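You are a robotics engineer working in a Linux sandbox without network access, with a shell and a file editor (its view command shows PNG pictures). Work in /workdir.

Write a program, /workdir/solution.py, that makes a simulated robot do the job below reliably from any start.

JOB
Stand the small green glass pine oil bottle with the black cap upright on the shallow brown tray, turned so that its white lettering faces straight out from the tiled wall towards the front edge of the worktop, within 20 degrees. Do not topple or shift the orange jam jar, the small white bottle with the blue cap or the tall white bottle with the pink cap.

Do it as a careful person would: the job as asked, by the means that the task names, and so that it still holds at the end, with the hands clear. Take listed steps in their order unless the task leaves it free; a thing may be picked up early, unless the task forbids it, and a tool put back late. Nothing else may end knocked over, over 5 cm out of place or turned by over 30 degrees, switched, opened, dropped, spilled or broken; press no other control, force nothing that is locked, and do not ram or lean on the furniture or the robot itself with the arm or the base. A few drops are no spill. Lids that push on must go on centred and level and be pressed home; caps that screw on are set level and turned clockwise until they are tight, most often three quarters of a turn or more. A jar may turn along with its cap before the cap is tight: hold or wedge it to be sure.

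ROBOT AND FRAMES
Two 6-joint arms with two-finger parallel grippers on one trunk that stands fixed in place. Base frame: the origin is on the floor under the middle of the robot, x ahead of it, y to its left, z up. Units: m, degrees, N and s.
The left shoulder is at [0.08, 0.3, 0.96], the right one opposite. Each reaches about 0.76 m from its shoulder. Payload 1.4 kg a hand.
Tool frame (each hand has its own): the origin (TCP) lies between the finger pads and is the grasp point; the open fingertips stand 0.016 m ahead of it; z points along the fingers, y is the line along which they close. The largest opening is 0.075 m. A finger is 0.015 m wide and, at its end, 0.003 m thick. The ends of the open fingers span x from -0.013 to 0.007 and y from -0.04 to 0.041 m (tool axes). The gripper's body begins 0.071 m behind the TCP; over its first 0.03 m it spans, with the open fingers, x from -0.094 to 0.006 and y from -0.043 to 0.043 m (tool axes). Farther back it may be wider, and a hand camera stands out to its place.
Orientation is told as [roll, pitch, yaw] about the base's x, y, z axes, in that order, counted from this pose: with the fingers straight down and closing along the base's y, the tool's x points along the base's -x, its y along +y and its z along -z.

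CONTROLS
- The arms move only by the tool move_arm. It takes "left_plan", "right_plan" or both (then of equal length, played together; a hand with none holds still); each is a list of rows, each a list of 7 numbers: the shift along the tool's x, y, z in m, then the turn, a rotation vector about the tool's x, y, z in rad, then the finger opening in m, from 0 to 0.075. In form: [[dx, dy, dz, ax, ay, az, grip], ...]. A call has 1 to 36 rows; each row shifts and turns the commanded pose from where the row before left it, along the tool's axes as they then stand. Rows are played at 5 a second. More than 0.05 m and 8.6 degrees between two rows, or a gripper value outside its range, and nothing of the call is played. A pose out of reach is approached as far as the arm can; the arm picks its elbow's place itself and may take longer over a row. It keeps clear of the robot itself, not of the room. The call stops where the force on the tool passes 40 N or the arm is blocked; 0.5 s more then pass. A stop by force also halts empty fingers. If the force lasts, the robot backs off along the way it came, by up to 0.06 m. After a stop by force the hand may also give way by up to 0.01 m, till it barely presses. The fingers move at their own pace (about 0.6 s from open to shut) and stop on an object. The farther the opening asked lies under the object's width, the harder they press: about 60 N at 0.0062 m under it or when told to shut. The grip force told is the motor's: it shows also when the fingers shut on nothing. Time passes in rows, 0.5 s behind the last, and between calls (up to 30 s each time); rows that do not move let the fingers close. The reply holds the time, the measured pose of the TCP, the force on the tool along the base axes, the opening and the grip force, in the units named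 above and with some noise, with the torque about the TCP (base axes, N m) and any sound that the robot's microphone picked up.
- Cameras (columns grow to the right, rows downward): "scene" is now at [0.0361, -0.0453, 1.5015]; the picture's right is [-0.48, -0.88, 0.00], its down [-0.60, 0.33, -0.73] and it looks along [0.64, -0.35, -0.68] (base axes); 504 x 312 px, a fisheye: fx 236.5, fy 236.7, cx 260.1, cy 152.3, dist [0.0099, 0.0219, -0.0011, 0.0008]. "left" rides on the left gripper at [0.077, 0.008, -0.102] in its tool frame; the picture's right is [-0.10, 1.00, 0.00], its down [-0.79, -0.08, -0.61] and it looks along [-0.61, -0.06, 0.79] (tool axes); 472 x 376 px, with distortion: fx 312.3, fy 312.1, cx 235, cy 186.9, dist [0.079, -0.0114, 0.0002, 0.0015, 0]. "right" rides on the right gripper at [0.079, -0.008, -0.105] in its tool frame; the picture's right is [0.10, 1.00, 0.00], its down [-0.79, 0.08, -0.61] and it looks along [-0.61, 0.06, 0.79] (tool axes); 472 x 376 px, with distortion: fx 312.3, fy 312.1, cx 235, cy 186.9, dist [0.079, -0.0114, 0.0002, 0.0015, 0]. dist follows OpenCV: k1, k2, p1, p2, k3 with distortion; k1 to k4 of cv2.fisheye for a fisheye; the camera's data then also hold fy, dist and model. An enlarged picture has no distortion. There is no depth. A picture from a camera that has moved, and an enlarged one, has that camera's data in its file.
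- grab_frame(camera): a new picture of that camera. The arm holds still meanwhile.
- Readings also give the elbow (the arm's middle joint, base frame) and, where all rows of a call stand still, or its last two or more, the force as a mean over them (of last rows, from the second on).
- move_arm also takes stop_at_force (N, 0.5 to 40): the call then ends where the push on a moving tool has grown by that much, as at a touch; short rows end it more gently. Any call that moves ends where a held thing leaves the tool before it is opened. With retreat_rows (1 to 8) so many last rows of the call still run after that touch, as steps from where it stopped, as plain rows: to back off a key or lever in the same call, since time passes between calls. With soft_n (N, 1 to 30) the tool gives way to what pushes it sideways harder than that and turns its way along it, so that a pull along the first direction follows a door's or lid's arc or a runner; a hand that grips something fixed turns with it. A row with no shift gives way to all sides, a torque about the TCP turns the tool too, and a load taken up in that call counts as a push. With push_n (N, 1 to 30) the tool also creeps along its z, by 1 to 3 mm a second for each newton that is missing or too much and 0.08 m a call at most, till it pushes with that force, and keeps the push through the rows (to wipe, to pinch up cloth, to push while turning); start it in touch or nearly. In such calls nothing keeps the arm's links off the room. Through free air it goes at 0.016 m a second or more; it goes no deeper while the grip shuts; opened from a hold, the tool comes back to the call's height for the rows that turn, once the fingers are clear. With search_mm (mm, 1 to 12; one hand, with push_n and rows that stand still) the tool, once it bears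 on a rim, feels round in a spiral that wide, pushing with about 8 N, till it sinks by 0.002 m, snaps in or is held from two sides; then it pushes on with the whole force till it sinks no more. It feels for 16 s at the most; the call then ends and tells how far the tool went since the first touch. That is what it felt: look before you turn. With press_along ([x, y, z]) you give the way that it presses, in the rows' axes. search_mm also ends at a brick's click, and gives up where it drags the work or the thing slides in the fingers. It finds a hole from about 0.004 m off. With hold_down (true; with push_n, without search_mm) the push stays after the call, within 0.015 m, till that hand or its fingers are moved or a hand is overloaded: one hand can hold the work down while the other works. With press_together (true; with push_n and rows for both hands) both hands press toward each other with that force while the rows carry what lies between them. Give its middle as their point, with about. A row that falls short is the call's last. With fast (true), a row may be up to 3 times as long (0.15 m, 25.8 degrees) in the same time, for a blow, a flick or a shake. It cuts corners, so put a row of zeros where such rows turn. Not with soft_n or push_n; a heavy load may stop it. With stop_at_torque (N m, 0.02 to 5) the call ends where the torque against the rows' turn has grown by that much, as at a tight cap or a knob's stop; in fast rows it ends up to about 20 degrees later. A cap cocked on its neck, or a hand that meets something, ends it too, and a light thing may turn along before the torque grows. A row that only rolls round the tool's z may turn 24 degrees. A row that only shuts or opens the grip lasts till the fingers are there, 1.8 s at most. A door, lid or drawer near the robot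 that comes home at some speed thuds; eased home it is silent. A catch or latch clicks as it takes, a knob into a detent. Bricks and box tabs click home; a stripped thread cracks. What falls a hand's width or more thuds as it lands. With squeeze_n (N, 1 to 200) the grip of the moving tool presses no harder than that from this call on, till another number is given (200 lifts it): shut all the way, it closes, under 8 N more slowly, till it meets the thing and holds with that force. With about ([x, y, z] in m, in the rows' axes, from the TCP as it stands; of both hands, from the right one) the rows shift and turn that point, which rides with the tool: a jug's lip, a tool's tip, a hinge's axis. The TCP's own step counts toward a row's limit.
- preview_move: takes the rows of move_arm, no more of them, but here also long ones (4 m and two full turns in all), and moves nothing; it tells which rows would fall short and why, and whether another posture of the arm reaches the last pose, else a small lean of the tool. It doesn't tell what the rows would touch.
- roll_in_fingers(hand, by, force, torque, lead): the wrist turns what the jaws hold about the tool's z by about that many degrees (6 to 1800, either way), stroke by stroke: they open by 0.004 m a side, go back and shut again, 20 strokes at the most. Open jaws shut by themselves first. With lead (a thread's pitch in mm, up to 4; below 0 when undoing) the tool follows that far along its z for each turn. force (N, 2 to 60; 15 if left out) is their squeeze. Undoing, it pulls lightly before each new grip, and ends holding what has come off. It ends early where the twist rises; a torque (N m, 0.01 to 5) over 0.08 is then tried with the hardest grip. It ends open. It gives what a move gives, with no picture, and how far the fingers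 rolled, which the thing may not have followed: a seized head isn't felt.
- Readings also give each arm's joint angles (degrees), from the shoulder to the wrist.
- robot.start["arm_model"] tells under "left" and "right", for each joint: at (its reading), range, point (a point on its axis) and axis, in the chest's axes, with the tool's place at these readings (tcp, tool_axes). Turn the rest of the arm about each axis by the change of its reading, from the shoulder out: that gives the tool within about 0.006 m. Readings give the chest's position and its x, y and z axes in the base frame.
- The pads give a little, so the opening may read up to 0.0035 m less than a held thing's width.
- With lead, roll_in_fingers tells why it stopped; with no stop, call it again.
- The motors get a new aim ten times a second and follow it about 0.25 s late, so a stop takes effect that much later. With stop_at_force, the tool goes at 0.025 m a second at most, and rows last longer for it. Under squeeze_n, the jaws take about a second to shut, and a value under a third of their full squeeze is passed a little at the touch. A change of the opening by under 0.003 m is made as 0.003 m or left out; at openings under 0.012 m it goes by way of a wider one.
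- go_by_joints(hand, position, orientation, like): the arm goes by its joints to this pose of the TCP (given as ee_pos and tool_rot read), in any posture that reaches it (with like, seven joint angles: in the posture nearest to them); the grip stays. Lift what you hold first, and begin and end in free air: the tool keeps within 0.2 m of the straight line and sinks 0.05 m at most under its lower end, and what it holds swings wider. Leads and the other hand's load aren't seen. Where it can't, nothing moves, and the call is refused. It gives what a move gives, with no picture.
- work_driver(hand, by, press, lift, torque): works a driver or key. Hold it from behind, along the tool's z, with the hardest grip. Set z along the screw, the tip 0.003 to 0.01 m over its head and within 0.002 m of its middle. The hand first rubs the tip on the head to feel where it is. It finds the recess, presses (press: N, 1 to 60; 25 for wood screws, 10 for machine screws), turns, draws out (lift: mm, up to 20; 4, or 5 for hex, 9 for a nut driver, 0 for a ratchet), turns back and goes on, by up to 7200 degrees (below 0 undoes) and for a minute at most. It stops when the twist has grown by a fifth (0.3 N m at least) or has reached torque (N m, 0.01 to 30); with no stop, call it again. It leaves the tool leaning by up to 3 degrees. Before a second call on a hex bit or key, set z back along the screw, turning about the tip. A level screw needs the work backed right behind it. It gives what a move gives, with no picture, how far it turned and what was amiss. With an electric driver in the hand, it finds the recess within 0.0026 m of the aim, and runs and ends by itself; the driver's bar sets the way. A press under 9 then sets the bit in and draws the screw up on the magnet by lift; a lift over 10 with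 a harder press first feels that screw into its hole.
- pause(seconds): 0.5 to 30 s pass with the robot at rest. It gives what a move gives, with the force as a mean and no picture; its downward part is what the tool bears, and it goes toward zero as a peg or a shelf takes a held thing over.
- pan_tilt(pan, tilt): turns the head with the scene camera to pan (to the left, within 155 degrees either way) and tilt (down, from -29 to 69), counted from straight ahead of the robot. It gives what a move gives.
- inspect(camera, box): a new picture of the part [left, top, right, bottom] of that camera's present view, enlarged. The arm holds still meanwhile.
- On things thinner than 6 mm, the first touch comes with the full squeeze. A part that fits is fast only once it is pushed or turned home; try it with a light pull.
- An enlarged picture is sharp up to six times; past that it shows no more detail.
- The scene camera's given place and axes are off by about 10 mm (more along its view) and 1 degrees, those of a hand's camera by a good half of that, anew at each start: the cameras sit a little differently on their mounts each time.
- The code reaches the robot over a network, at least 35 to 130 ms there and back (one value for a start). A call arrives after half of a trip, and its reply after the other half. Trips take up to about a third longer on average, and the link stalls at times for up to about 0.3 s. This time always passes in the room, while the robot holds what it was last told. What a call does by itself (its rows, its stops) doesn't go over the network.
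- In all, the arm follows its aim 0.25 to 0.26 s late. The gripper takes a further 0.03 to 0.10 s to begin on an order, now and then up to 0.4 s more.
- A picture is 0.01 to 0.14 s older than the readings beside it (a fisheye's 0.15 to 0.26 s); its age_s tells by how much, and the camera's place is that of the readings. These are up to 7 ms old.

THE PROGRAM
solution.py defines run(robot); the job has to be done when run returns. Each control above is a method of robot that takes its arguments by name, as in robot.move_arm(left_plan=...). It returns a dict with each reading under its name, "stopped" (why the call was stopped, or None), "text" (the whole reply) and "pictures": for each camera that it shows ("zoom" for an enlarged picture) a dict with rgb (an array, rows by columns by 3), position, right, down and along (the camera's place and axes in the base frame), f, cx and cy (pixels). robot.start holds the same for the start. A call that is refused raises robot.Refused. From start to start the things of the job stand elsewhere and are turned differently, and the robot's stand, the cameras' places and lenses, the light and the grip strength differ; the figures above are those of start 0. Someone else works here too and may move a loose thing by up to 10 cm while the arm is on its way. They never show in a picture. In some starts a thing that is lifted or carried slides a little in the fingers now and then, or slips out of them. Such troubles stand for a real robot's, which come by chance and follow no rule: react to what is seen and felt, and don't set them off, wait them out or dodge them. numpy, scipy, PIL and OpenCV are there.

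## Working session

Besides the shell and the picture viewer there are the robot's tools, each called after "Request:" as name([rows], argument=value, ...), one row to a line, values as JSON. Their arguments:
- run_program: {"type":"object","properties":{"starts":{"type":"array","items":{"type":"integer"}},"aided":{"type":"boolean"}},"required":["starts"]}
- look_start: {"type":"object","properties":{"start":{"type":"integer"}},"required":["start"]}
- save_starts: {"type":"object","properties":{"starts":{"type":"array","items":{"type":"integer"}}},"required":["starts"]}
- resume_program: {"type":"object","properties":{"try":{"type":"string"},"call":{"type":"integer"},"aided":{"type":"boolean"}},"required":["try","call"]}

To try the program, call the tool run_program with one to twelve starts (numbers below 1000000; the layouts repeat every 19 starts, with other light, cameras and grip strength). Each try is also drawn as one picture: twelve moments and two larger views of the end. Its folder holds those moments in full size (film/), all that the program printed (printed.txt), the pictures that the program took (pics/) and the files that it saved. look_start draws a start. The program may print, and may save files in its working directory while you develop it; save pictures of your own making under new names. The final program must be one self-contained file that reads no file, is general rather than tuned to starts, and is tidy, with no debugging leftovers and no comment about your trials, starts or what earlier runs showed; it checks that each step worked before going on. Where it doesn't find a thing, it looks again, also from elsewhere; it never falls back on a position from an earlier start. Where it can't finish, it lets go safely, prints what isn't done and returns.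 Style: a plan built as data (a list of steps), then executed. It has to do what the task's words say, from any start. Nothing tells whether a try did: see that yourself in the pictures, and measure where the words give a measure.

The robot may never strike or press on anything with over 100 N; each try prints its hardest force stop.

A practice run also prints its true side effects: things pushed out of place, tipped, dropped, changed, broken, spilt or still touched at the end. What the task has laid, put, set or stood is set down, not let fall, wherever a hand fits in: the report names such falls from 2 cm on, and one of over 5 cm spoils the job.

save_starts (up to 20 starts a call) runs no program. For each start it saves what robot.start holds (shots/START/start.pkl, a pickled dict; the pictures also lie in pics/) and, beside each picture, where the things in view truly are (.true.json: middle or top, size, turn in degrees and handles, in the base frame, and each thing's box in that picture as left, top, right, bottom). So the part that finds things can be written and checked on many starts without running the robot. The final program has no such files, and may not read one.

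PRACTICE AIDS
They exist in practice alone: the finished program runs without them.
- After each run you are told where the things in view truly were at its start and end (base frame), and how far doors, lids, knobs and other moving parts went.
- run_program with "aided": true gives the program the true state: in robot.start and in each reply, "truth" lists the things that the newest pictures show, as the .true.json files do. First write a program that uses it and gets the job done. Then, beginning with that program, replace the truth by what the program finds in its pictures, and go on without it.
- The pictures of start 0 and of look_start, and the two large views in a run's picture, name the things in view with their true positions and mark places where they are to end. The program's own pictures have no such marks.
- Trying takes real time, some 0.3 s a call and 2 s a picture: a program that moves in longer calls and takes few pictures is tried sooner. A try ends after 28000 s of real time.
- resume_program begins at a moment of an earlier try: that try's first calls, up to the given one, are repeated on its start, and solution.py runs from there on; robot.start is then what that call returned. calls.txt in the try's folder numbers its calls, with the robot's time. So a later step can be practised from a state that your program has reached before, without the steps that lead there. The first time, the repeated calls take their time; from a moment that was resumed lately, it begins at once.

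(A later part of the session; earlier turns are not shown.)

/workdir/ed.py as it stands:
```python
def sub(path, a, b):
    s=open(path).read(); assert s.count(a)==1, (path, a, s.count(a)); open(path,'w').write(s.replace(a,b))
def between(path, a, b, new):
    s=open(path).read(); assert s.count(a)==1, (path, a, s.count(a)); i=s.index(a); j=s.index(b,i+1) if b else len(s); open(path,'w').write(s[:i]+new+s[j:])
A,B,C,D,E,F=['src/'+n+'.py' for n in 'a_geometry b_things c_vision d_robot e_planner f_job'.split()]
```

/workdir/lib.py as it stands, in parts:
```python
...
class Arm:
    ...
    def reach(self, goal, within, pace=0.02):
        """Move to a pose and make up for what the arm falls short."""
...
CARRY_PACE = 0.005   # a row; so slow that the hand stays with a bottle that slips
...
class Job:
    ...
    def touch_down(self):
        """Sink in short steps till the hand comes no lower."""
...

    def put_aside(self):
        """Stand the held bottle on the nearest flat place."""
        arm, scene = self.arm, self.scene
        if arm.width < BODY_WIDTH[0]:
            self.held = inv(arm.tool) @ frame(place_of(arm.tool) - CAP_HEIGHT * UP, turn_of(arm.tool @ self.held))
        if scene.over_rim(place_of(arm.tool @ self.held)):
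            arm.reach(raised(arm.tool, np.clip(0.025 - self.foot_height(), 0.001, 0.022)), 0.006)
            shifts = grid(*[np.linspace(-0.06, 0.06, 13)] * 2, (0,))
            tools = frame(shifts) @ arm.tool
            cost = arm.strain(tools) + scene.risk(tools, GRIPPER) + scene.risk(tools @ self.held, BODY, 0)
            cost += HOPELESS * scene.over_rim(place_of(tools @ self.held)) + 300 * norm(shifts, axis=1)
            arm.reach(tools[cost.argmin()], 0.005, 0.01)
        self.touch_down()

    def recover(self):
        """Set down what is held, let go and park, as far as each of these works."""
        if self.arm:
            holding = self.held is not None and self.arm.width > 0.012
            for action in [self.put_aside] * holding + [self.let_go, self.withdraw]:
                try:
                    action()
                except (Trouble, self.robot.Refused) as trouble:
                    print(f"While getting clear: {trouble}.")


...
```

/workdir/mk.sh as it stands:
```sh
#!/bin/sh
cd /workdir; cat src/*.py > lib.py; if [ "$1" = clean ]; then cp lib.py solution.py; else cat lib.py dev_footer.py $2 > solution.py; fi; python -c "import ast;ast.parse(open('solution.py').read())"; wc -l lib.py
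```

```bash
cd /workdir && python - <<'E'
from ed import *
sub(F,'''    def put_aside(self):
        """Stand the held bottle on the nearest flat place."""''','''    def leave_rim(self):
        """Bring the held bottle over the nearest flat place."""''')
sub(F,'''            arm.reach(tools[cost.argmin()], 0.005, 0.01)
        self.touch_down()
''','''            arm.reach(tools[cost.argmin()], 0.005, CARRY_PACE)
''')
sub(F,"[self.put_aside] * holding","[self.leave_rim, self.touch_down] * holding")
E
./mk.sh; grep -l 'out of reach' runs/0[123]*/log.txt; grep -h 'out of reach' runs/0[123]*/log.txt | cut -c1-200 | sort | uniq -c; sed -n '/== carry/,/SLIP at/p' runs/037_start2/log.txt | grep ' mv ' | tail -4 | cut -c1-260
```

```text
1226 lib.py
runs/037_start2/log.txt
      1    !! None ["left hand out of reach, approached as far as the arm can: row 1 (row 1: the arm can't take that pose from this posture; short by 0.0 m and 3.0 degrees)"]
      1    !! None ["left hand out of reach, approached as far as the arm can: row 1 (row 1: the arm can't take that pose from this posture; short by 0.007 m and 1.0 degrees)"]
   #111 t187.4 mv [506, 28, 997] err [-2, 0, -4] [0.5, 0.8, 0.1] sag [-0.4, -0.2, -0.9, 0.6, -0.7, -0.6] w 0.0582 B [527, -34, 963] yaw -91.0 tilt 0 T [521, -39] q [21, 31, 77, 32, 46, -36] aim [508, 27, 992] read [509, 24, 982] F [3.7, -2.1, -0.3]
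   #112 t190.0 mv [485, 34, 1155] err [-21, 6, 1] [-2.0, -1.8, 1.2] sag [-0.5, 0.1, -2.2, 1.1, -0.7, -0.4] w 0.0582 B [527, -34, 963] yaw -91.0 tilt 0 T [521, -39] q [21, 31, 41, 63, 46, -33] aim [482, 36, 1153] read [485, 31, 1139] F [1.2, -0.3, -2.4]
   #113 t195.8 mv [309, 313, 1113] err [4, 0, -42] [0.1, -19.6, -0.7] sag [-0.9, 0.5, -0.5, -0.2, -0.7, -1.1] w 0.0582 B [527, -34, 963] yaw -91.0 tilt 0 T [521, -39] q [0, -8, 85, 83, 91, -1] aim [309, 306, 1094] read [308, 301, 1094] F [1.4, -0.7, 3.2]
   #114 t198.0 mv [302, 311, 1034] err [-3, -1, -14] [-0.6, -2.8, 0.3] sag [-0.9, 0.4, -1.3, -0.1, -0.1, -1.6] w 0.0582 B [527, -34, 963] yaw -91.0 tilt 0 T [521, -39] q [0, 1, 94, 82, 90, 0] aim [307, 302, 1018] read [302, 299, 1019] F [-1.4, 0.6, -0.9]
```

```bash
cd /workdir && grep -B8 -m1 'SLIP at' runs/037_start2/log.txt | grep ' mv ' | cut -c1-270; grep -n '^ *\(48\|49\|50\)\b' runs/037_start2/calls.txt | cut -c1-400; sed -n '48,51p' runs/037_start2/calls.txt | cut -c1-300
```

```text
   #44 t76.7 mv [578, 51, 998] err [1, 2, 1] [0.2, -0.1, 0.3] sag [0.2, -1.0, 0.0, -1.4, 0.0, 0.1] w 0.0356 B [575, 46, 990] yaw -62.0 tilt 1 T [520, -40] q [26, 31, 80, 13, 93, 5] aim [583, 42, 996] read [582, 47, 978] F [6.1, -1.6, -1.1]
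   #46 t80.3 mv [562, 32, 998] err [-1, -1, 1] [-0.1, 0.1, 0.0] sag [0.1, -0.9, 0.2, -1.6, -0.0, -0.1] w 0.0356 B [558, 27, 989] yaw -66.0 tilt 0 T [520, -40] q [28, 30, 83, 12, 90, 4] aim [566, 24, 994] read [565, 28, 978] F [4.7, -0.8, -0.5]
   #48 t82.3 mv [558, 27, 997] err [-1, -1, 0] [0.0, 0.0, -0.4] sag [0.1, -0.9, 0.1, -1.6, 0.3, 0.2] w 0.0356 B [554, 23, 989] yaw -68.0 tilt 0 T [520, -40] q [28, 29, 84, 12, 89, 3] aim [563, 21, 994] read [561, 24, 977] F [5.0, -2.8, -0.9]
48:48 82.3 s move_arm
49:49 83.8 s move_arm
50:50 85.4 s move_arm
48 82.3 s move_arm
49 83.8 s move_arm
50 85.4 s move_arm
51 87.0 s move_arm
```

```bash
cd /workdir && cat mk.sh && ./mk.sh clean && wc -l solution.py && awk 'length>120' solution.py | head && cat solution.py | sed -n 1,420p
```

```text
#!/bin/sh
cd /workdir; cat src/*.py > lib.py; if [ "$1" = clean ]; then cp lib.py solution.py; else cat lib.py dev_footer.py $2 > solution.py; fi; python -c "import ast;ast.parse(open('solution.py').read())"; wc -l lib.py
1226 lib.py
1226 solution.py
"""Stand the pine oil bottle upright on the tray with its lettering facing out from the wall.

The head camera finds the tray, the bottle and their neighbours. The hand camera then ties the
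arm's readings to what the head saw, steers the grasp and watches the bottle while it is carried.
PLAN is run in rounds, each after a fresh look, till that look shows the job done; a bottle that has
slipped is set down and taken anew, and one that has fallen over is first stood up where it lies.

Poses are 4 x 4 matrices in the base frame; a bottle's origin is its foot, z its axis and x points
through the middle of its lettering.
"""
from typing import Callable, NamedTuple

import cv2
import numpy as np
from numpy.linalg import LinAlgError, cholesky, inv, norm
from scipy.linalg import block_diag
from scipy.spatial.transform import Rotation

UP = np.array([0.0, 0.0, 1.0])
DEGREE = np.pi / 180


class Trouble(Exception):
    """A step has not worked; the job starts over from a safe state."""


# ---------------------------------------------------------------- geometry

def unit(vector):
    return vector / norm(vector, axis=-1, keepdims=True)


def ramp(value, low, high):
    return np.clip((value - low) / (high - low), 0, 1)


def wrap(angle):
    return (angle + np.pi) % (2 * np.pi) - np.pi


def grid(*axes):
    return np.stack(np.meshgrid(*axes, indexing="ij"), -1).reshape(-1, len(axes))


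def spin(vector):
    vector = np.asarray(vector, float)
    return Rotation.from_rotvec(vector.reshape(-1, 3)).as_matrix().reshape(vector.shape + (3,))


def unspin(turn):
    return Rotation.from_matrix(turn.reshape(-1, 3, 3)).as_rotvec().reshape(turn.shape[:-1])


def yawed(angle):
    return spin(np.multiply.outer(angle, UP))


def bearing(vector):
    return np.arctan2(vector[..., 1], vector[..., 0])


def frame(place=(0, 0, 0), turn=np.eye(3)):
    pose = np.zeros(np.broadcast_shapes(np.shape(place)[:-1], turn.shape[:-2]) + (4, 4))
    pose[..., :3, :3], pose[..., :3, 3], pose[..., 3, 3] = turn, place, 1
    return pose


def place_of(pose):
    return pose[..., :3, 3]


def turn_of(pose):
    return pose[..., :3, :3]


def apply(pose, points):
    return points @ np.swapaxes(turn_of(pose), -1, -2) + place_of(pose)[..., None, :]


def difference(goal, pose):
    """Shift and rotation vector, in base axes, that take pose to goal."""
    turn = turn_of(goal) @ np.swapaxes(turn_of(pose), -1, -2)
    return np.concatenate([place_of(goal) - place_of(pose), unspin(turn)], -1)


def moved(pose, change):
    return frame(place_of(pose) + change[..., :3], spin(change[..., 3:]) @ turn_of(pose))


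def raised(pose, by):
    return frame(np.multiply.outer(by, UP)) @ pose


def aligned(pose, axis):
    """The pose turned the shortest way, about its origin, till its z lies along an axis."""
    normal = np.cross(pose[:3, 2], axis)
    angle = np.arctan2(norm(normal), pose[:3, 2] @ axis)
    return frame(place_of(pose), spin(normal * angle / (norm(normal) + 1e-12)) @ turn_of(pose))


def stands(pose):
    return pose[..., 2, 2] > 0.7


def pointing(heading, tilt):
    """Tool axes for fingers that lean from straight down towards a heading and close level."""
    return yawed(heading) @ spin([0, -tilt, 0]) @ np.diag([-1.0, 1.0, -1.0])


def drawn_back(tool, back, up):
    """The tool pose moved level against its heading, and up."""
    return frame(place_of(tool) - back * unit(tool[..., :3, 2] * [1, 1, 0]) + up * UP, turn_of(tool))


def rings(*profile, core=(0, 0)):
    """Points on a solid given by (height, radius) pairs, round a rectangle with these half sides."""
    angles = (np.arange(48) + 0.5) * np.pi / 24
    ring = np.c_[np.cos(angles), np.sin(angles)]
    return np.vstack([np.c_[radius * ring + np.sign(ring) * core, np.full(48, height)] for height, radius in profile])


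# ---------------------------------------------------------------- what the things look like

def greenness(rgb):
    r, g, b = np.moveaxis(rgb, -1, 0)
    return ramp(np.minimum(g - 0.75 * r - 0.25 * b, g - b) / (g + 10), 0.04, 0.2)


def darkness(rgb):
    return ramp(rgb.max(-1), 140, 70)


def glassiness(rgb):
    return np.maximum(greenness(rgb), 0.7 * darkness(rgb))


def brownness(rgb):
    r, g, b = np.moveaxis(rgb, -1, 0) + 3
    return ramp((r - b) / r, 0.12, 0.3) * ramp((r - g) / r, 0.08, 0.18) * ramp((r - b) / r, 0.8, 0.68)


def tinted(rgb, hue, width, saturation):
    hsv = cv2.cvtColor(rgb / np.float32(255), cv2.COLOR_RGB2HSV)
    off = abs((hsv[..., 0] - hue + 180) % 360 - 180)
    return ramp(off, 1.6 * width, width) * ramp(hsv[..., 1], 0.65 * saturation, saturation)


class Neighbour(NamedTuple):
    marks: tuple     # coloured discs: hue, its width, least saturation, height, radius
    bulk: tuple      # upright cylinders that hold it: radius, height
    care: float      # how much it matters not to touch it


RADIUS = 0.0185
BOTTLE = (  # convex parts: points, colour, number of outline points
    (rings((0.0, 0.0165), (0.002, RADIUS), (0.059, RADIUS), (0.062, 0.0172), (0.0695, 0.009)), glassiness, 90),
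    (rings((0.069, 0.0105), (0.075, 0.0105)), darkness, 0),
    (rings((0.0745, 0.0104), (0.0915, 0.0104), (0.093, 0.0089)), darkness, 36))
WORDS = (  # the lettering: lower and upper height, left and right end in degrees
    (0.0528, 0.0577, -51, 51),
    (0.0362, 0.0436, -50, 7), (0.0362, 0.0436, 14, 50),
    (0.0207, 0.0263, -25, -3), (0.0207, 0.0263, 3, 25))
STANDING = yawed([-70 * DEGREE])   # hidden lettering is taken to face so; the bottle is then turned on till it shows
LYING = yawed(np.arange(0, 360, 15) * DEGREE) @ spin([0, np.pi / 2, 0])
TRAY = ((rings((0.0005, 0.012), (0.009, 0.016), (0.013, 0.016), (0.014, 0.015), core=(0.072, 0.0368)), brownness, 160),)
TRAY_OUTSIDE, TRAY_INSIDE = np.array([0.088, 0.053]), np.array([0.079, 0.044])
TRAY_FLOOR, TRAY_RIM = 0.004, 0.014
NEIGHBOURS = {
    "jam jar": Neighbour(((44, 6, 0.45, 0.098, 0.030), (30, 6, 0.5, 0.045, 0.030)), ((0.037, 0.106),), 40),
    "blue-capped bottle": Neighbour(((218, 15, 0.4, 0.086, 0.012), (218, 15, 0.4, 0.036, 0.015)),
                                    ((0.023, 0.105),), 40),
    "pink-capped bottle": Neighbour(((337, 16, 0.22, 0.172, 0.017),), ((0.036, 0.19),), 40),
    "pile of sponges": Neighbour(((98, 9, 0.3, 0.079, 0.025),), ((0.064, 0.06), (0.043, 0.095)), 12),
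}


# ---------------------------------------------------------------- finding things in a picture

LEGIBLE = 0.5
TRIALS = np.vstack([np.zeros(6), np.random.default_rng(0).standard_normal((12000, 6))])


class Fit(NamedTuple):
    pose: np.ndarray
    quality: float           # share of the outline that lies on edges
    certainty: np.ndarray    # inverse covariance of the pose's shift and turn
    lettering: float = 0.0   # how well the words match

    @property
    def likeness(self):
        return self.quality + self.lettering / 4


def camera_pose(picture):
    axes = np.transpose([picture["right"], picture["down"], picture["along"]])
    return frame(picture["position"], spin(unspin(axes)))


class View:
    """An undistorted picture, freed of its colour cast, with the pose that it was taken from."""

    def __init__(self, picture, pose):
        self.eye, self.axes = place_of(pose), turn_of(pose)
        self.f, self.centre = picture["f"], np.array([picture["cx"], picture["cy"]])
        rgb = cv2.GaussianBlur(picture["rgb"].astype(np.float32), (0, 0), 0.8)
        pixels = rgb[::4, ::4].reshape(-1, 3)
        top = pixels.max(1)
        grey = pixels[(top > 70) & (top < 250) & (pixels.min(1) > 0.68 * top)]
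        self.rgb = rgb / np.float32(np.median(grey / grey.mean(1, keepdims=True), 0) if len(grey) > 100 else 1)

    def project(self, points):
        local = (points - self.eye) @ self.axes
        return self.centre + self.f * local[..., :2] / np.maximum(local[..., 2:], 1e-3)

    def ray(self, pixels):
        flat = (pixels - self.centre) / self.f
        return unit(np.concatenate([flat, np.ones_like(flat[..., :1])], -1) @ self.axes.T)

    def middle(self):
        """A point that shows in the middle of the picture."""
        return self.eye + self.ray(np.array(self.rgb.shape[1::-1]) / 2)

    def on_level(self, point, level):
        """Where the line of sight through a point meets a level."""
        sight = point - self.eye
        return self.eye + sight * (level - self.eye[2]) / sight[2]

    def shows(self, pixels):
        return ((pixels > 2) & (pixels < np.array(self.rgb.shape[1::-1]) - 3)).all(-1)

    def sample(self, image, pixels):
        return cv2.remap(image, pixels.astype(np.float32), None, cv2.INTER_LINEAR, borderMode=cv2.BORDER_REPLICATE)

    def plan(self, image, cells, level):
        """A one-channel image of this view, laid out on a square of level cells."""
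        pixels = self.project(np.dstack([cells, np.full(cells.shape[:2], level)]))
        return self.sample(image, pixels) * self.shows(pixels)


def square(size, pitch):
    steps = pitch * np.arange(-round(size / pitch), round(size / pitch) + 1)
    return grid(steps, steps).reshape(len(steps), len(steps), 2)


def patch_match(plan, distance, border):
    """Mean of a plan inside a shape (distance below zero) less its mean in a border round it."""
    inner, ring = distance < 0, (distance > 0.3 * border) & (distance < border)
    return cv2.filter2D(plan, -1, inner / inner.sum() - ring / ring.sum(), borderType=cv2.BORDER_CONSTANT)


def distinct(view, poses, scores, apart):
    """The poses by falling score, without those that lie near the line of sight to a better one."""
    kept = []
    for index in np.argsort(scores)[::-1]:
        sight = place_of(poses[index]) - view.eye
        if all(norm(np.cross(sight, unit(place_of(other) - view.eye))) > apart for other in kept):
            kept.append(poses[index])
    return kept


def guess_trays(view, levels):
    """Rough poses of dull brown patches of the tray's shape on these levels, the likeliest first."""
    red, blue = view.rgb[..., 0] + 1, view.rgb[..., 2]
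    brown = brownness(view.rgb) * ramp(blue / red, 0.42, 0.52) * ramp(red / np.percentile(red, 70), 0.95, 0.75)
    turns, scores, poses = yawed(np.arange(0, 180, 10) * DEGREE), [], []
    shapes = [(abs(square(0.12, 0.005) @ turn[:2, :2]) - TRAY_OUTSIDE).max(2) for turn in turns]
    for level in levels:
        cells = view.on_level(view.middle(), level)[:2] + square(0.5, 0.005)
        plan = view.plan(brown, cells, level + TRAY_RIM)
        matches = np.array([patch_match(plan, shape, 0.02) for shape in shapes])
        match = matches.max(0)
        peaks = (match > 0.25) & (match == cv2.dilate(match, np.ones((21, 21))))
        scores += list(match[peaks])
        poses += list(frame(np.c_[cells[peaks], np.full(peaks.sum(), level)], turns[matches.argmax(0)[peaks]]))
    return distinct(view, poses, scores, 0.1)


def find_neighbour(view, neighbour, around):
    """Where a neighbour stands on the level of a point near it, or None."""
    cells, match = around[:2] + square(0.45, 0.003), 0
    for *colour, height, radius in neighbour.marks:
        plan = view.plan(tinted(view.rgb, *colour), cells, around[2] + height)
        match = match + patch_match(plan, norm(square(0.045, 0.003), axis=2) - radius, 0.012) / len(neighbour.marks)
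    if match.max() < 0.4:
        return None
    good = cells[match > 0.85 * match.max()]
    farthest = good[norm(good - view.eye[:2], axis=1).argmax()]   # labels and mirror images seem nearer
    return good[norm(good - farthest, axis=1) < 0.06].mean(0)


def wall_normal(view):
    """Bearing that points out of the wall, from the level edges that run across the robot's front."""
    grey = view.rgb.mean(2)
    dx, dy = cv2.Scharr(grey, -1, 1, 0), cv2.Scharr(grey, -1, 0, 1)
    across = [cv2.GaussianBlur(x, (0, 0), 4) for x in (dx * dx - dy * dy, 2 * dx * dy, dx * dx + dy * dy)]
    straight = np.hypot(across[0], across[1]) > 0.85 * across[2] + 500
    angle, pixels = np.arctan2(across[1], across[0])[straight] / 2, np.argwhere(straight)[:, ::-1]
    planes = np.cross(view.ray(pixels), view.ray(pixels + np.c_[-np.sin(angle), np.cos(angle)]))
    normals = np.arctan(planes[:, 1] / planes[:, 0])
    tried = np.arange(-40, 40, 0.5) * DEGREE
    return np.pi + tried[np.exp(-((normals - tried[:, None]) / (2 * DEGREE)) ** 2).sum(1).argmax()]


def guess_bottles(view, near, scales, turns):
    """Rough poses of green bodies with a dark cap, at about the distance of a point, the likeliest first."""
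    green = greenness(view.rgb)
    deep = green * ramp(view.rgb[..., 1] - 1.15 * view.rgb[..., 0], -10, 10)
    layers = cv2.GaussianBlur(np.dstack([green, deep, darkness(view.rgb) * (1 - green)]), (0, 0), 1.5)
    spots = np.argwhere(cv2.blur(deep, (5, 5)) > 0.5)[:, ::-1]
    if not len(spots):
        return []
    rays = view.ray(spots[::len(spots) // 1000 + 1])
    body = np.linspace(-0.026, 0.026, 5)
    probes = ((grid(body, (-0.015, -0.006, 0.006, 0.015)), 1, 0.625), (grid(body, (-0.022, 0.022)), 0, -0.5),
              (grid((0.032,), (-0.011, 0.011)), 0, 0.125), (grid((0.048, 0.056), (-0.006, 0.006)), 2, 0.25))
    scores, poses = [], []
    for turn in turns:
        axis = turn[:, 2]
        side = unit(np.cross(rays, axis))
        for scale in scales:
            middles, score = view.eye + scale * norm(near - view.eye) * rays, 0
            for marks, layer, weight in probes:
                pixels = view.project(middles[:, None] + marks[:, :1] * axis + marks[:, 1:] * side[:, None])
                score = score + weight * (view.sample(layers, pixels)[..., layer] * view.shows(pixels)).mean(1)
            scores.append(score)
            poses.append(frame(middles - 0.03 * axis, turn))
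    scores, poses = np.array(scores), np.array(poses)
    best = scores.argmax(0)[scores.max(0) > 0.4], np.flatnonzero(scores.max(0) > 0.4)
    return distinct(view, poses[best], scores[best], 0.05)


def outline(view, parts, pose):
    """For each part: points on its outline that no other part covers, their normals in the picture, its colour."""
    solids = [apply(pose, points) for points, _, _ in parts]
    shadows = [view.project(points).astype(np.float32) for points in solids]
    hulls = [cv2.convexHull(pixels, returnPoints=False).ravel() for pixels in shadows]
    for k, (_, colour, count) in enumerate(parts):
        if not count:
            continue
        hull = np.r_[hulls[k], hulls[k][0]]
        sides = np.diff(shadows[k][hull], axis=0)
        length = np.r_[0, np.cumsum(norm(sides, axis=1))]
        at = (np.arange(count) + 0.5) * length[-1] / count
        rim = np.transpose([np.interp(at, length, values) for values in solids[k][hull].T])
        normals = unit(sides[np.searchsorted(length, at) - 1, ::-1] * [1, -1])
        others = [shadows[j][hulls[j]] for j in range(len(parts)) if j != k]
        free = [all(cv2.pointPolygonTest(other, tuple(pixel), False) < 0 for other in others)
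                for pixel in view.project(rim) + 2 * normals]
        if any(free):
            yield rim[free], normals[free], colour


def edge_table(view, pixels, normals, colour, reach):
    """For each step along each normal: how well an edge with the colour inside it fits there, and its exact offset."""
    steps = np.arange(-reach, reach + 1)
    lines = pixels[:, None] + np.arange(-reach - 7, reach + 8)[:, None] * normals[:, None]
    tangents = normals[:, None, ::-1] * [1, -1]
    rgb = np.mean([view.sample(view.rgb, lines + aside * tangents) for aside in (-1.5, 0, 1.5)], 0)

    def shifted(values, by):
        return values[:, 7 + by:7 + by + len(steps)]

    tint = colour(rgb)
    inside, outside = (np.mean([shifted(tint, by) for by in span], 0) for span in (range(-7, -1), range(2, 8)))
    before, slope, after = (norm(shifted(rgb, by + 1) - shifted(rgb, by - 1), axis=2) for by in (-1, 0, 1))
    contrast = slope / (slope + 6 + 0.15 * shifted(rgb, 0).mean(2))
    mirrored = ramp(normals @ unit(view.axes[2, :2]), -0.3, -0.7)[:, None]   # the steel mirrors things below them
    score = (slope >= np.maximum(before, after)) * contrast * inside * (1 - 0.6 * np.maximum(outside, mirrored))
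    fine = np.clip(0.5 * (after - before) / np.maximum(2 * slope - before - after, 1e-3), -0.5, 0.5)
    return np.minimum(2 * score, 1) * view.shows(pixels)[:, None], steps + fine


def fit_outline(view, parts, start, slack, reaches=(32, 24, 16, 10, 6, 4, 4)):
    """Move a pose till its outline lies on edges. slack: its likely shift in its own axes and turn in the base's."""
    axes = block_diag(turn_of(start), np.eye(3))
    stiffness, change = axes / np.square(slack) @ axes.T, np.zeros(6)
    for reach in reaches:
        pose = moved(start, change)
        found = [(rim, normals, *edge_table(view, view.project(rim), normals, colour, reach))
                 for rim, normals, colour in outline(view, parts, pose)]
        rim, normals, score, offsets = (np.concatenate(column) for column in zip(*found))
        pull = 1e5 * ((view.project(rim + 1e-5 * np.eye(3)[:, None]) - view.project(rim)) * normals).sum(2).T
        jacobian = np.c_[pull, np.cross(rim - place_of(pose), pull)]
        each, steps, blur = np.arange(len(rim)), np.arange(-reach, reach + 1), max(reach / 8, 1.2)

        votes = (score[:, None] * np.exp(-0.5 * ((steps[:, None] - steps) / blur) ** 2)).max(2)
        trials = TRIALS @ cholesky(inv(jacobian.T @ jacobian / len(rim) / (reach / 4) ** 2 + stiffness)).T
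        hits = np.clip(np.rint(trials @ jacobian.T), -reach, reach).astype(int) + reach
        strain = 0.5 * ((change + trials) @ stiffness * (change + trials)).sum(1)
        step = trials[(votes[each, hits].sum(1) - strain).argmax()]

        for _ in range(4):
            nearness = score * np.exp(-0.5 * ((offsets - (jacobian @ step)[:, None]) / blur) ** 2)
            weighted = jacobian.T * nearness.max(1) / (2 * blur) ** 2
            certainty = weighted @ jacobian
            step = inv(certainty + stiffness) @ (weighted @ offsets[each, nearness.argmax(1)] - stiffness @ change)
        change = change + step
    return Fit(moved(start, change), nearness.max(1).mean(), certainty)


def read_lettering(view, pose, reach):
    """Match the words all round the bottle and up to reach along it. Gives the score and the pose that they imply."""
    pitch, lowest, rows = 0.0005, 0.016, 90
    slides, angles = round(reach / pitch), np.arange(-180, 180, 2) * DEGREE
    normals = np.c_[np.cos(angles), np.sin(angles)] @ pose[:3, :2].T
    heights = lowest + pitch * np.arange(-slides, rows + slides)
    points = place_of(pose) + RADIUS * normals + heights[:, None, None] * pose[:3, 2]
    pixels = view.project(points)
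    facing = np.float32(ramp((normals * unit(view.eye - points)).sum(2), 0.3, 0.6) * view.shows(pixels))
    shade = np.log(view.sample(view.rgb, pixels) @ np.float32([0.5, 0.2, 0.3]) + 12)
    ink = cv2.GaussianBlur(np.minimum(cv2.morphologyEx(shade, cv2.MORPH_TOPHAT, np.ones((21, 1))), 0.5), (0, 0), 1.5)
    words = np.zeros((rows, 71), np.float32)
    for low, high, left, right in WORDS:
        band = words[round((low - lowest) / pitch):round((high - lowest) / pitch)]
        band[:, round(35 + left / 2):round(36 + right / 2)] = 1
    words, blank = cv2.GaussianBlur(words, (0, 0), 1), np.ones_like(words)

    def total(image, mask):
        return cv2.matchTemplate(np.pad(image * facing, ((0, 0), (35, 35)), "wrap"), mask, cv2.TM_CCORR)
```

```bash
cd /workdir && sed -n 420,830p solution.py
```

```text
    area, all_ink, all_words = total(1, blank) + 1, total(ink, blank), total(1, words)
    scatter = (total(ink ** 2, blank) - all_ink ** 2 / area + 4) * (total(1, words ** 2) - all_words ** 2 / area + 60)
    score = (total(ink, words) - all_ink * all_words / area) / np.sqrt(scatter)
    row, column = np.unravel_index(score.argmax(), score.shape)
    return score.max(), pose @ frame((row - slides) * pitch * UP, yawed(angles[column]))


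def fit_bottle(view, starts, shift, lean, swing=0.0):
    """The best fit of outline and lettering from these rough poses, or None if none looks like the bottle."""
    fits, turn = [], (lean, lean, lean + swing)
    for start in starts:
        fit = fit_outline(view, BOTTLE, start, (shift, shift, shift, *turn))
        score, pose = read_lettering(view, fit.pose, 0.025)
        if score > LEGIBLE:
            fit = fit_outline(view, BOTTLE, pose, (shift, shift, 5e-4, *turn), (16, 10, 6, 4, 4))
            score, pose = read_lettering(view, fit.pose, 0.002)
        if score > LEGIBLE:
            fit = fit._replace(pose=frame(place_of(fit.pose), turn_of(pose)), lettering=score)
        if fit.likeness > 0.42:
            fits.append(fit)
    return max(fits, key=lambda fit: fit.likeness, default=None)


def locate_camera(view, tips):
    """Where a hand camera truly is, judged by the two dark fingertips at known points, or None if they don't show."""
    sights = []
    for left, top in np.rint(view.project(tips) - 40).astype(int):
        patch = view.rgb[top:top + 80, left:left + 80].mean(2)
        dark, light = np.percentile(patch, [5, 70])
        labels = cv2.connectedComponents(np.uint8(patch < 0.45 * dark + 0.55 * light))[1]
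        finger = np.argwhere(labels == np.bincount(labels[-1], minlength=2)[1:].argmax() + 1)[:, ::-1]
        if light < 1.7 * dark or not 200 < len(finger) < 2600 or finger[:, 1].min() < 3:
            return None
        end = finger[finger[:, 1] <= finger[:, 1].min() + 3]
        ray = view.ray(np.array([left + end[:, 0].mean(), top + end[:, 1].min() - 0.5]))
        sights.append(np.eye(3) - np.outer(ray, ray))
    eye = inv(sum(sights)) @ sum(sight @ tip for sight, tip in zip(sights, tips))
    return eye if norm(sights[0] @ (eye - tips[0])) < 0.0015 and norm(eye - view.eye) < 0.022 else None


# ---------------------------------------------------------------- cameras and arms

WIDE_OPEN = 0.075
FINGERTIPS = np.array([[0.007, -0.039, 0.014], [0.007, 0.039, 0.014]])
FRICTION = np.array([0.18, 0.55, 0.4, 0.4, 0.3, 0.25]) * DEGREE        # by how much each joint trails its aim
MOST_SAG = 2.5 * DEGREE
MID_POSTURE = np.array([0, 50, 60, 0, 90, 0]) * DEGREE
LEVER = np.array([1, 1, 1, 0.2, 0.2, 0.2])                             # weighs turns against shifts
UNKNOWN_ERRORS = np.diag(np.repeat([2 * DEGREE, 0.01, DEGREE], [6, 3, 3]) ** 2)
SIGHTING_NOISE = np.diag(np.repeat([0.002, 0.01], 3) ** 2)


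class Camera:
    """Takes enlarged pictures. pose is where it is read to be; correction takes that to where it is."""

    def __init__(self, robot, name):
        picture = robot.start["pictures"][name]
        self.robot, self.name, self.fisheye = robot, name, picture.get("model") == "fisheye"
        self.f, self.centre = picture["f"], np.array([picture["cx"], picture["cy"]])
        self.size = np.array(picture["rgb"].shape[1::-1])
        self.pose, self.correction = camera_pose(picture), np.eye(4)

    def enlarge(self, middle, half):
        half = np.minimum(half, self.size / 2)
        middle = np.clip(middle, half, self.size - half)
        box = np.rint([middle - half, middle + half]).astype(int).ravel().tolist()
        picture = self.robot.inspect(camera=self.name, box=box)["pictures"]["zoom"]
        return View(picture, self.correction @ camera_pose(picture))

    def look(self):
        return self.enlarge(self.centre, 0.55 * self.f if self.fisheye else self.size / 2)

    def look_at(self, point, radius):
        x, y, z, _ = inv(self.correction @ self.pose) @ [*point, 1]
        angle = min(np.arctan2(np.hypot(x, y), z), 1.5)
        offset = (angle if self.fisheye else np.tan(angle)) * unit(np.array([x, y]))
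        return self.enlarge(self.centre + self.f * offset, self.f * radius / norm([x, y, z]))


def between(start, goal, parts):
    return moved(start, np.multiply.outer(parts, difference(goal, start)))


def shares(start, goal, pace):
    """Even parts of a move, from 0 to 1, such that no step shifts by more than pace or turns by three times that."""
    change = difference(goal, start)
    return np.linspace(0, 1, int(max(norm(change[:3]), norm(change[3:]) / 3) / pace) + 2)


def felt_at(jacobian, lever):
    """The same motions as they show at the end of a lever."""
    return np.vstack([jacobian[:3] + np.cross(jacobian[3:].T, lever).T, jacobian[3:]])


class Arm:
    """An arm with soft joints. Poses in and out are true ones, as the head camera sees them."""

    def __init__(self, robot, hand):
        start, model = robot.start, robot.start["arm_model"][hand]
        real = norm(model["axis"], axis=1) > 0.5
        chest = frame(start["chest position"], np.transpose(start["chest axes"]))
        self.robot, self.hand, self.camera = robot, hand, Camera(robot, hand)
        self.pivots = apply(chest, np.array(model["point"])[real])
        self.axes = unit(np.array(model["axis"])[real]) @ turn_of(chest).T
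        self.home = np.array(model["at"])[real] * DEGREE
        self.home_tool = chest @ frame(model["tcp"], spin(unspin(np.transpose(model["tool_axes"]))))
        self.limits = (np.array(model["range"])[real] + [6, -6]) * DEGREE
        self.limits[2, 0] = 40 * DEGREE   # with a straighter elbow the arm sways
        self.head = frame(start["pictures"]["scene"]["position"])
        self.joints, self.sag, self.grip = self.home, np.zeros(6), WIDE_OPEN
        self.aim = self.read = self.read_pose(start)
        self.told_mount = self.mount = inv(self.aim) @ self.camera.pose
        self.forget()
        self.note(start)

    def forget(self):
        self.errors, self.doubt = np.zeros(12), UNKNOWN_ERRORS   # of the six joints and of the head camera's pose
        self.correct()

    def read_pose(self, reply):
        turn = Rotation.from_euler("xyz", reply[f"{self.hand}_tool_rot"], degrees=True).as_matrix()
        return frame(reply[f"{self.hand}_ee_pos"], turn @ pointing(0, 0))

    def note(self, reply):
        self.read, self.width = self.read_pose(reply), reply[f"{self.hand}_width"]
        self.joints = self.joints_for(self.read, self.joints, (-np.pi, np.pi))
        self.correct()

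    def correct(self):
        self.drift = moved(self.head, self.errors[6:]) @ inv(self.head)
        self.tool = self.true_pose(self.joints)
        self.camera.pose = self.read @ self.told_mount
        self.camera.correction = self.tool @ self.mount @ inv(self.camera.pose)

    def chain(self, joints):
        """The tool's pose at these joint angles, and its Jacobian."""
        link, pivots, axes = np.eye(4), [], []
        for pivot, axis, angle in zip(self.pivots, self.axes, np.moveaxis(joints - self.home, -1, 0)):
            turn = spin(np.multiply.outer(angle, axis))
            link = link @ frame(pivot - turn @ pivot, turn)
            pivots.append(place_of(link) + turn_of(link) @ pivot)
            axes.append(turn_of(link) @ axis)
        tool = link @ self.home_tool
        return tool, np.moveaxis(np.concatenate([np.cross(axes, place_of(tool) - pivots), axes], -1), 0, -1)

    def true_pose(self, joints):
        return self.drift @ self.chain(joints + self.errors[:6])[0]

    def joints_for(self, goal, joints, limits):
        """The joint angles within the limits that come nearest to a pose."""
        low, high = limits
        for _ in range(40):
            tool, jacobian = self.chain(joints)
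            pull = np.swapaxes(jacobian, -1, -2) * LEVER ** 2
            urge = (pull @ difference(goal, tool)[..., None])[..., 0]
            pinned = np.where(urge > 0, joints >= high, joints <= low)
            damping = np.eye(6) * np.where(pinned, 1e3, 2e-4)[..., None]
            step = (inv(pull @ jacobian + damping) @ urge[..., None])[..., 0]
            step /= np.maximum(3 * abs(step).max(-1, keepdims=True), 1)
            before, joints = joints, np.clip(joints + step, low, high)
            if abs(joints - before).max() < 1e-4:
                break
        return joints

    def readings_for(self, goal, near):
        offsets = self.errors[:6]
        return self.joints_for(inv(self.drift) @ goal, near + offsets, self.limits.T + offsets) - offsets

    def strain(self, goal):
        """A cost for poses near or beyond the limits of the arm's reach, as they truly lie or as they are read."""
        costs = []
        for pose, offsets in ((goal, 0), (inv(self.drift) @ goal, self.errors[:6])):
            low, high = self.limits.T + offsets
            joints = self.joints_for(pose, MID_POSTURE, (low, high))
            margin = np.minimum(joints - low, high - joints).min(-1)
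            shortfall = norm(LEVER * difference(pose, self.chain(joints)[0]), axis=-1)
            costs.append(20 * ramp(margin, 20 * DEGREE, 0) ** 2 + 10000 * shortfall)
        return np.maximum(*costs)

    def learn(self, known, fit):
        """Correct the readings by a thing that the head has placed and the hand has seen.

        Gives the seen pose, corrected; or None, and learns nothing, if the thing can't be where it was.
        """
        tool, jacobian = self.chain(self.joints + self.errors[:6])
        effect = np.hstack([felt_at(jacobian, place_of(known) - place_of(tool)),
                            felt_at(np.eye(6), place_of(known) - place_of(self.head))])
        spread = effect @ self.doubt @ effect.T + inv(fit.certainty / 4 + 1e-3 * np.eye(6)) + SIGHTING_NOISE
        surprise = difference(known, fit.pose)
        if surprise[:3] @ inv(spread[:3, :3] + 0.004 ** 2 * np.eye(3)) @ surprise[:3] > 16:
            return None
        gain, before = self.doubt @ effect.T @ inv(spread), self.tool
        self.errors, self.doubt = self.errors + gain @ surprise, self.doubt - gain @ effect @ self.doubt
        self.correct()
        return self.tool @ inv(before) @ fit.pose

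    def play(self, aims, **options):
        """Send the arm's aim through these poses and wait for it to settle."""
        corners = [self.aim, *aims, aims[-1], aims[-1]]
        legs = [between(a, b, shares(a, b, 0.045)[1:]) for a, b in zip(corners, corners[1:])]
        aims = np.concatenate([[self.aim], *legs])
        steps = inv(aims[:-1]) @ aims[1:]
        rows = np.c_[place_of(steps), unspin(turn_of(steps)), np.full(len(steps), self.grip)].tolist()
        for first in range(0, len(rows), 36):
            reply = self.robot.move_arm(**{f"{self.hand}_plan": rows[first:first + 36]}, **options)
            self.aim = aims[min(first + 36, len(rows))]
            self.note(reply)
            if reply["stopped"] or "out of reach" in reply["text"]:
                self.aim, self.sag = self.read, np.zeros(6)
                raise Trouble(f"the {self.hand} arm was stopped: {reply['stopped'] or 'out of reach'}")

    def set_grip(self, width, **options):
        self.grip = width
        self.play([self.aim], **options)

    def move(self, goal, pace=0.035):
        """Go straight to a pose, aiming ahead by the joints' sag and friction."""
        time = shares(self.tool, goal, pace / 1.5)
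        eased = time ** 2 * (3 - 2 * time)
        joints = self.readings_for(between(self.tool, goal, eased), self.joints)
        ways = np.clip(np.gradient(joints, eased, axis=0) / (0.3 * DEGREE), -1, 1)
        self.play(self.chain(joints + self.sag + FRICTION * ways)[0])
        sag = self.sag + joints[-1] - self.joints
        self.sag = sag / max(abs(sag).max() / MOST_SAG, 1)

    def miss(self, goal):
        return norm(LEVER * difference(goal, self.tool))

    def reach(self, goal, within, pace=0.02):
        """Move to a pose and make up for what the arm falls short."""
        for _ in range(4):
            self.move(goal, pace)
            if self.miss(goal) < within:
                return
        if self.miss(goal) > within + 0.008:
            raise Trouble(f"the {self.hand} hand stays {self.miss(goal):.3f} m from where it is sent")


# ---------------------------------------------------------------- choosing a grasp and a way

GRIPPER = np.array([  # balls that hold it at its working opening: x, y, z and radius in the tool's frame
    (-0.003, -0.030, 0.008, 0.006), (-0.003, 0.030, 0.008, 0.006),
    (-0.012, -0.031, -0.022, 0.011), (-0.012, 0.031, -0.022, 0.011),
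    (-0.030, -0.028, -0.055, 0.019), (-0.030, 0.028, -0.055, 0.019),
    (-0.085, -0.030, -0.080, 0.030), (-0.085, 0.030, -0.080, 0.030),
    (-0.025, 0, -0.095, 0.045), (-0.070, 0, -0.095, 0.045), (-0.040, 0, -0.170, 0.050),
    (0.076, -0.012, -0.104, 0.02), (0.076, 0.012, -0.104, 0.02)])
FINGER_SWEEP = grid((-0.013, 0.007), (-0.032, -0.025, -0.018, 0.018, 0.025, 0.032), (0.016,))   # the tips as they close
BODY = np.array([(0, 0, 0.0185, RADIUS), (0, 0, 0.05, RADIUS), (0, 0, 0.082, 0.011)])
GRASPS = (  # height on the bottle, tilt of the fingers in degrees, cost
    (0.036, 45, 1), (0.036, 50, 0), (0.038, 55, 0), (0.042, 58, 1), (0.047, 61, 3), (0.052, 64, 7))
DEPTH = 0.003   # of the grasp point beyond the standing bottle's axis
LYING_GRASPS = ((0.046, 45), (0.052, 42), (0.052, 52))   # from the cap's end: the camera is on top once it stands
LYING_ROLLS = (  # roll in degrees, to keep a finger above a rim beside the bottle; depth; cost
    (0, -0.005, 0), (20, -0.011, 10), (-20, -0.011, 10))
APPROACH = (0.15, 0.085, 0.045, 0)      # back from the grasp
CLIMB_STANDING, CLIMB_LYING = 0.24, 0.8   # how steeply the hand comes down to it
RETREAT = (0.06, 0.035)
TRUNK_RADIUS = 0.2
CARRY_LOW, CARRY_HIGH, CARRY_STEP = 0.019, 0.031, 0.02
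HOPELESS = 150


def crowding(gap, room):
    return np.maximum(1 - gap.min(-1) / room, 0) ** 3


class Scene(NamedTuple):
    tray: np.ndarray
    facing: float            # bearing that points out of the wall
    neighbours: dict         # name: place
    bottle: Fit = None

    @property
    def level(self):
        return self.tray[2, 3]

    def agrees_with(self, other):
        return all(norm(place_of(a) - place_of(b)) < 0.015
                   for a, b in ((self.tray, other.tray), (self.bottle.pose, other.bottle.pose)))

    def beyond(self, points, half_sides):
        """How far points lie outside a rectangle round the tray's middle."""
        return (abs(((points - place_of(self.tray)) @ turn_of(self.tray))[..., :2]) - half_sides).max(-1)

    def ground(self, point):
        return self.level + TRAY_FLOOR * (self.beyond(point, TRAY_INSIDE) < 0)

    def beside_rim(self, points):
        return np.maximum(abs(self.beyond(points, TRAY_OUTSIDE - 0.004)) - 0.004, 0)

    def over_rim(self, foot):
        return (self.beyond(foot, TRAY_INSIDE) > -RADIUS - 0.008) & (self.beyond(foot, TRAY_OUTSIDE) < RADIUS + 0.012)

    def catches_rim(self, tool):
        points = apply(tool, FINGER_SWEEP)
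        return ((self.beside_rim(points) < 0.006) & (points[..., 2] < self.level + TRAY_RIM + 0.002)).any(-1)

    def settled(self, view, pose):
        """A bottle pose, slid along the line of sight till it stands or lies on the worktop or the tray."""
        axis, height = (UP, 0) if stands(pose) else (unit(pose[:3, 2] * [1, 1, 0]), RADIUS)
        ground = self.ground(view.on_level(place_of(pose), self.level + height))
        return frame(view.on_level(place_of(pose), ground + height), turn_of(aligned(pose, axis)))

    def carried(self, bottle):
        """A bottle pose at the height for carrying: low, so that it can't fall far, but higher aslant or by the rim."""
        points = apply(bottle, BOTTLE[0][0][::4])
        need = np.maximum(ramp(self.beside_rim(points).min(-1), 0.036, 0.012), ramp(bottle[..., 2, 2], 1, 0.9))
        return raised(bottle, self.level + CARRY_LOW + (CARRY_HIGH - CARRY_LOW) * need - points[..., 2].min(-1))

    def risk(self, pose, balls, lowest=0.01):
        """A cost for bringing these balls near the trunk or a neighbour, or within lowest of the worktop or the rim."""
        points, radii = apply(pose, balls[:, :3]), balls[:, 3]
        heights = points[..., 2] - self.level
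        cost = 40 * crowding(norm(points[..., :2], axis=-1) - TRUNK_RADIUS - radii, 0.03)
        if lowest:
            rim = np.hypot(self.beside_rim(points), np.maximum(heights - TRAY_RIM, 0))
            cost = cost + 30 * crowding(np.minimum(heights, rim) - radii, lowest)
        for name, place in self.neighbours.items():
            aside = norm(points[..., :2] - place, axis=-1)
            gaps = np.min([np.maximum(aside - radius, heights - height) for radius, height in NEIGHBOURS[name].bulk], 0)
            cost = cost + NEIGHBOURS[name].care * crowding(gaps - radii, 0.032)
        return cost

    def faults(self):
        """What is still amiss with the bottle."""
        pose = self.bottle.pose
        checks = (("upright", stands(pose)),
                  ("on the tray", self.beyond(place_of(pose), TRAY_INSIDE) < 0.004 - RADIUS),
                  ("facing out from the wall",
                   self.bottle.lettering > LEGIBLE and abs(wrap(bearing(pose[:3, 0]) - self.facing)) < 13 * DEGREE))
        return [f"the bottle is not {what}" for what, good in checks if not good]


class Choice(NamedTuple):
    cost: float
    arm: Arm
    grasp: np.ndarray        # the tool's pose on the bottle
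    goal: np.ndarray         # the pose in which the bottle is to rest


def approaching(bottle, grasp, back):
    climb = np.where(stands(bottle), CLIMB_STANDING, CLIMB_LYING)
    return drawn_back(bottle @ grasp, back, back * climb[..., None])


def taking_cost(scene, arm, bottle, grasp):
    risks = [scene.risk(approaching(bottle, grasp, back), GRIPPER) for back in APPROACH]
    return arm.strain(bottle @ grasp) + np.max(risks, 0) + HOPELESS * scene.catches_rim(bottle @ grasp)


def leaving_cost(scene, arm, bottle, grasp):
    risks = [scene.risk(tool, GRIPPER) for tool in (bottle @ grasp, drawn_back(bottle @ grasp, *RETREAT))]
    return arm.strain(bottle @ grasp) + np.max(risks, 0) + scene.risk(bottle, BODY, 0)


def best_goals(scene, arm, grasp, sides):
    """For a grasp from each of these sides: the least cost of standing the bottle on the tray, and its pose there."""
    angles = np.arange(0, 360, 5) * DEGREE
    spots = apply(scene.tray, grid(np.linspace(-0.05, 0.05, 11), (0,), (TRAY_FLOOR,)))
    goals = frame(spots[:, None], yawed(scene.facing + angles))
    cost = leaving_cost(scene, arm, goals, grasp)
    cost += 30 * crowding(-scene.beyond(spots, TRAY_INSIDE - RADIUS)[:, None, None], 0.025)
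    cost += 20 * norm(spots - place_of(scene.tray), axis=1)[:, None]
    askew = abs(wrap(angles - sides[:, None])) / DEGREE
    askew_cost = np.where(askew < 11, askew ** 2 / 10, 30 + askew / 4)   # more than a little takes another round
    total = (cost + askew_cost[:, None]).reshape(len(sides), -1)
    return total.min(1), goals.reshape(-1, 4, 4)[total.argmin(1)] @ frame(turn=yawed(-sides))


def placing_choices(scene, arm):
    """For each way to hold the standing bottle, the best side to take it from and the best place on the tray."""
    angles = np.arange(0, 360, 5) * DEGREE
    sides = frame(turn=yawed(angles))
    for height, tilt, cost in GRASPS:
        grasp = frame((DEPTH, 0, height), pointing(0, tilt * DEGREE))
        take = cost + taking_cost(scene, arm, scene.bottle.pose @ sides, grasp)
        if take.min() < HOPELESS:
            leave, goals = best_goals(scene, arm, grasp, angles)
            best = (take + leave).argmin()
            yield Choice(take[best] + leave[best], arm, sides[best] @ grasp, goals[best])


def righting_choices(scene, arm):
    """For each way to hold the lying bottle, the best place near by to stand it."""
    bottle, (rolls, depths, costs) = scene.bottle.pose, np.transpose(LYING_ROLLS)
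    sides = frame(turn=yawed(bearing(-bottle[2, :3]) + rolls * DEGREE))   # these turn its x downwards
    shifts = grid(*[np.linspace(-0.06, 0.06, 7)] * 2, (0,))
    spots = apply(bottle, 0.045 * UP) + shifts
    spots[:, 2] = scene.ground(spots)
    goals = frame(spots[:, None], yawed(np.arange(0, 360, 10) * DEGREE))
    cost = 200 * norm(shifts, axis=1) + HOPELESS * scene.over_rim(spots)
    for height, tilt in LYING_GRASPS:
        grasps = frame(grid(depths, (0,), (height,)), pointing(np.pi, -tilt * DEGREE))
        take = costs + taking_cost(scene, arm, bottle @ sides, grasps)
        side, grasp = sides[take.argmin()], grasps[take.argmin()]
        if take.min() < HOPELESS:
            leave = cost[:, None] + leaving_cost(scene, arm, goals, grasp)
            goal = goals.reshape(-1, 4, 4)[leave.argmin()] @ inv(side)
            yield Choice(take.min() + leave.min(), arm, side @ grasp, goal)


def choices(scene, arm):
    return (placing_choices if stands(scene.bottle.pose) else righting_choices)(scene, arm)


def carrying_way(scene, arm, held, goal):
    """Bottle poses, a short step apart, along the safest arc from where it is held to above a goal."""
    parts = np.linspace(0, 1, 49)
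    straight = between(arm.tool, goal @ inv(held), parts) @ held
```

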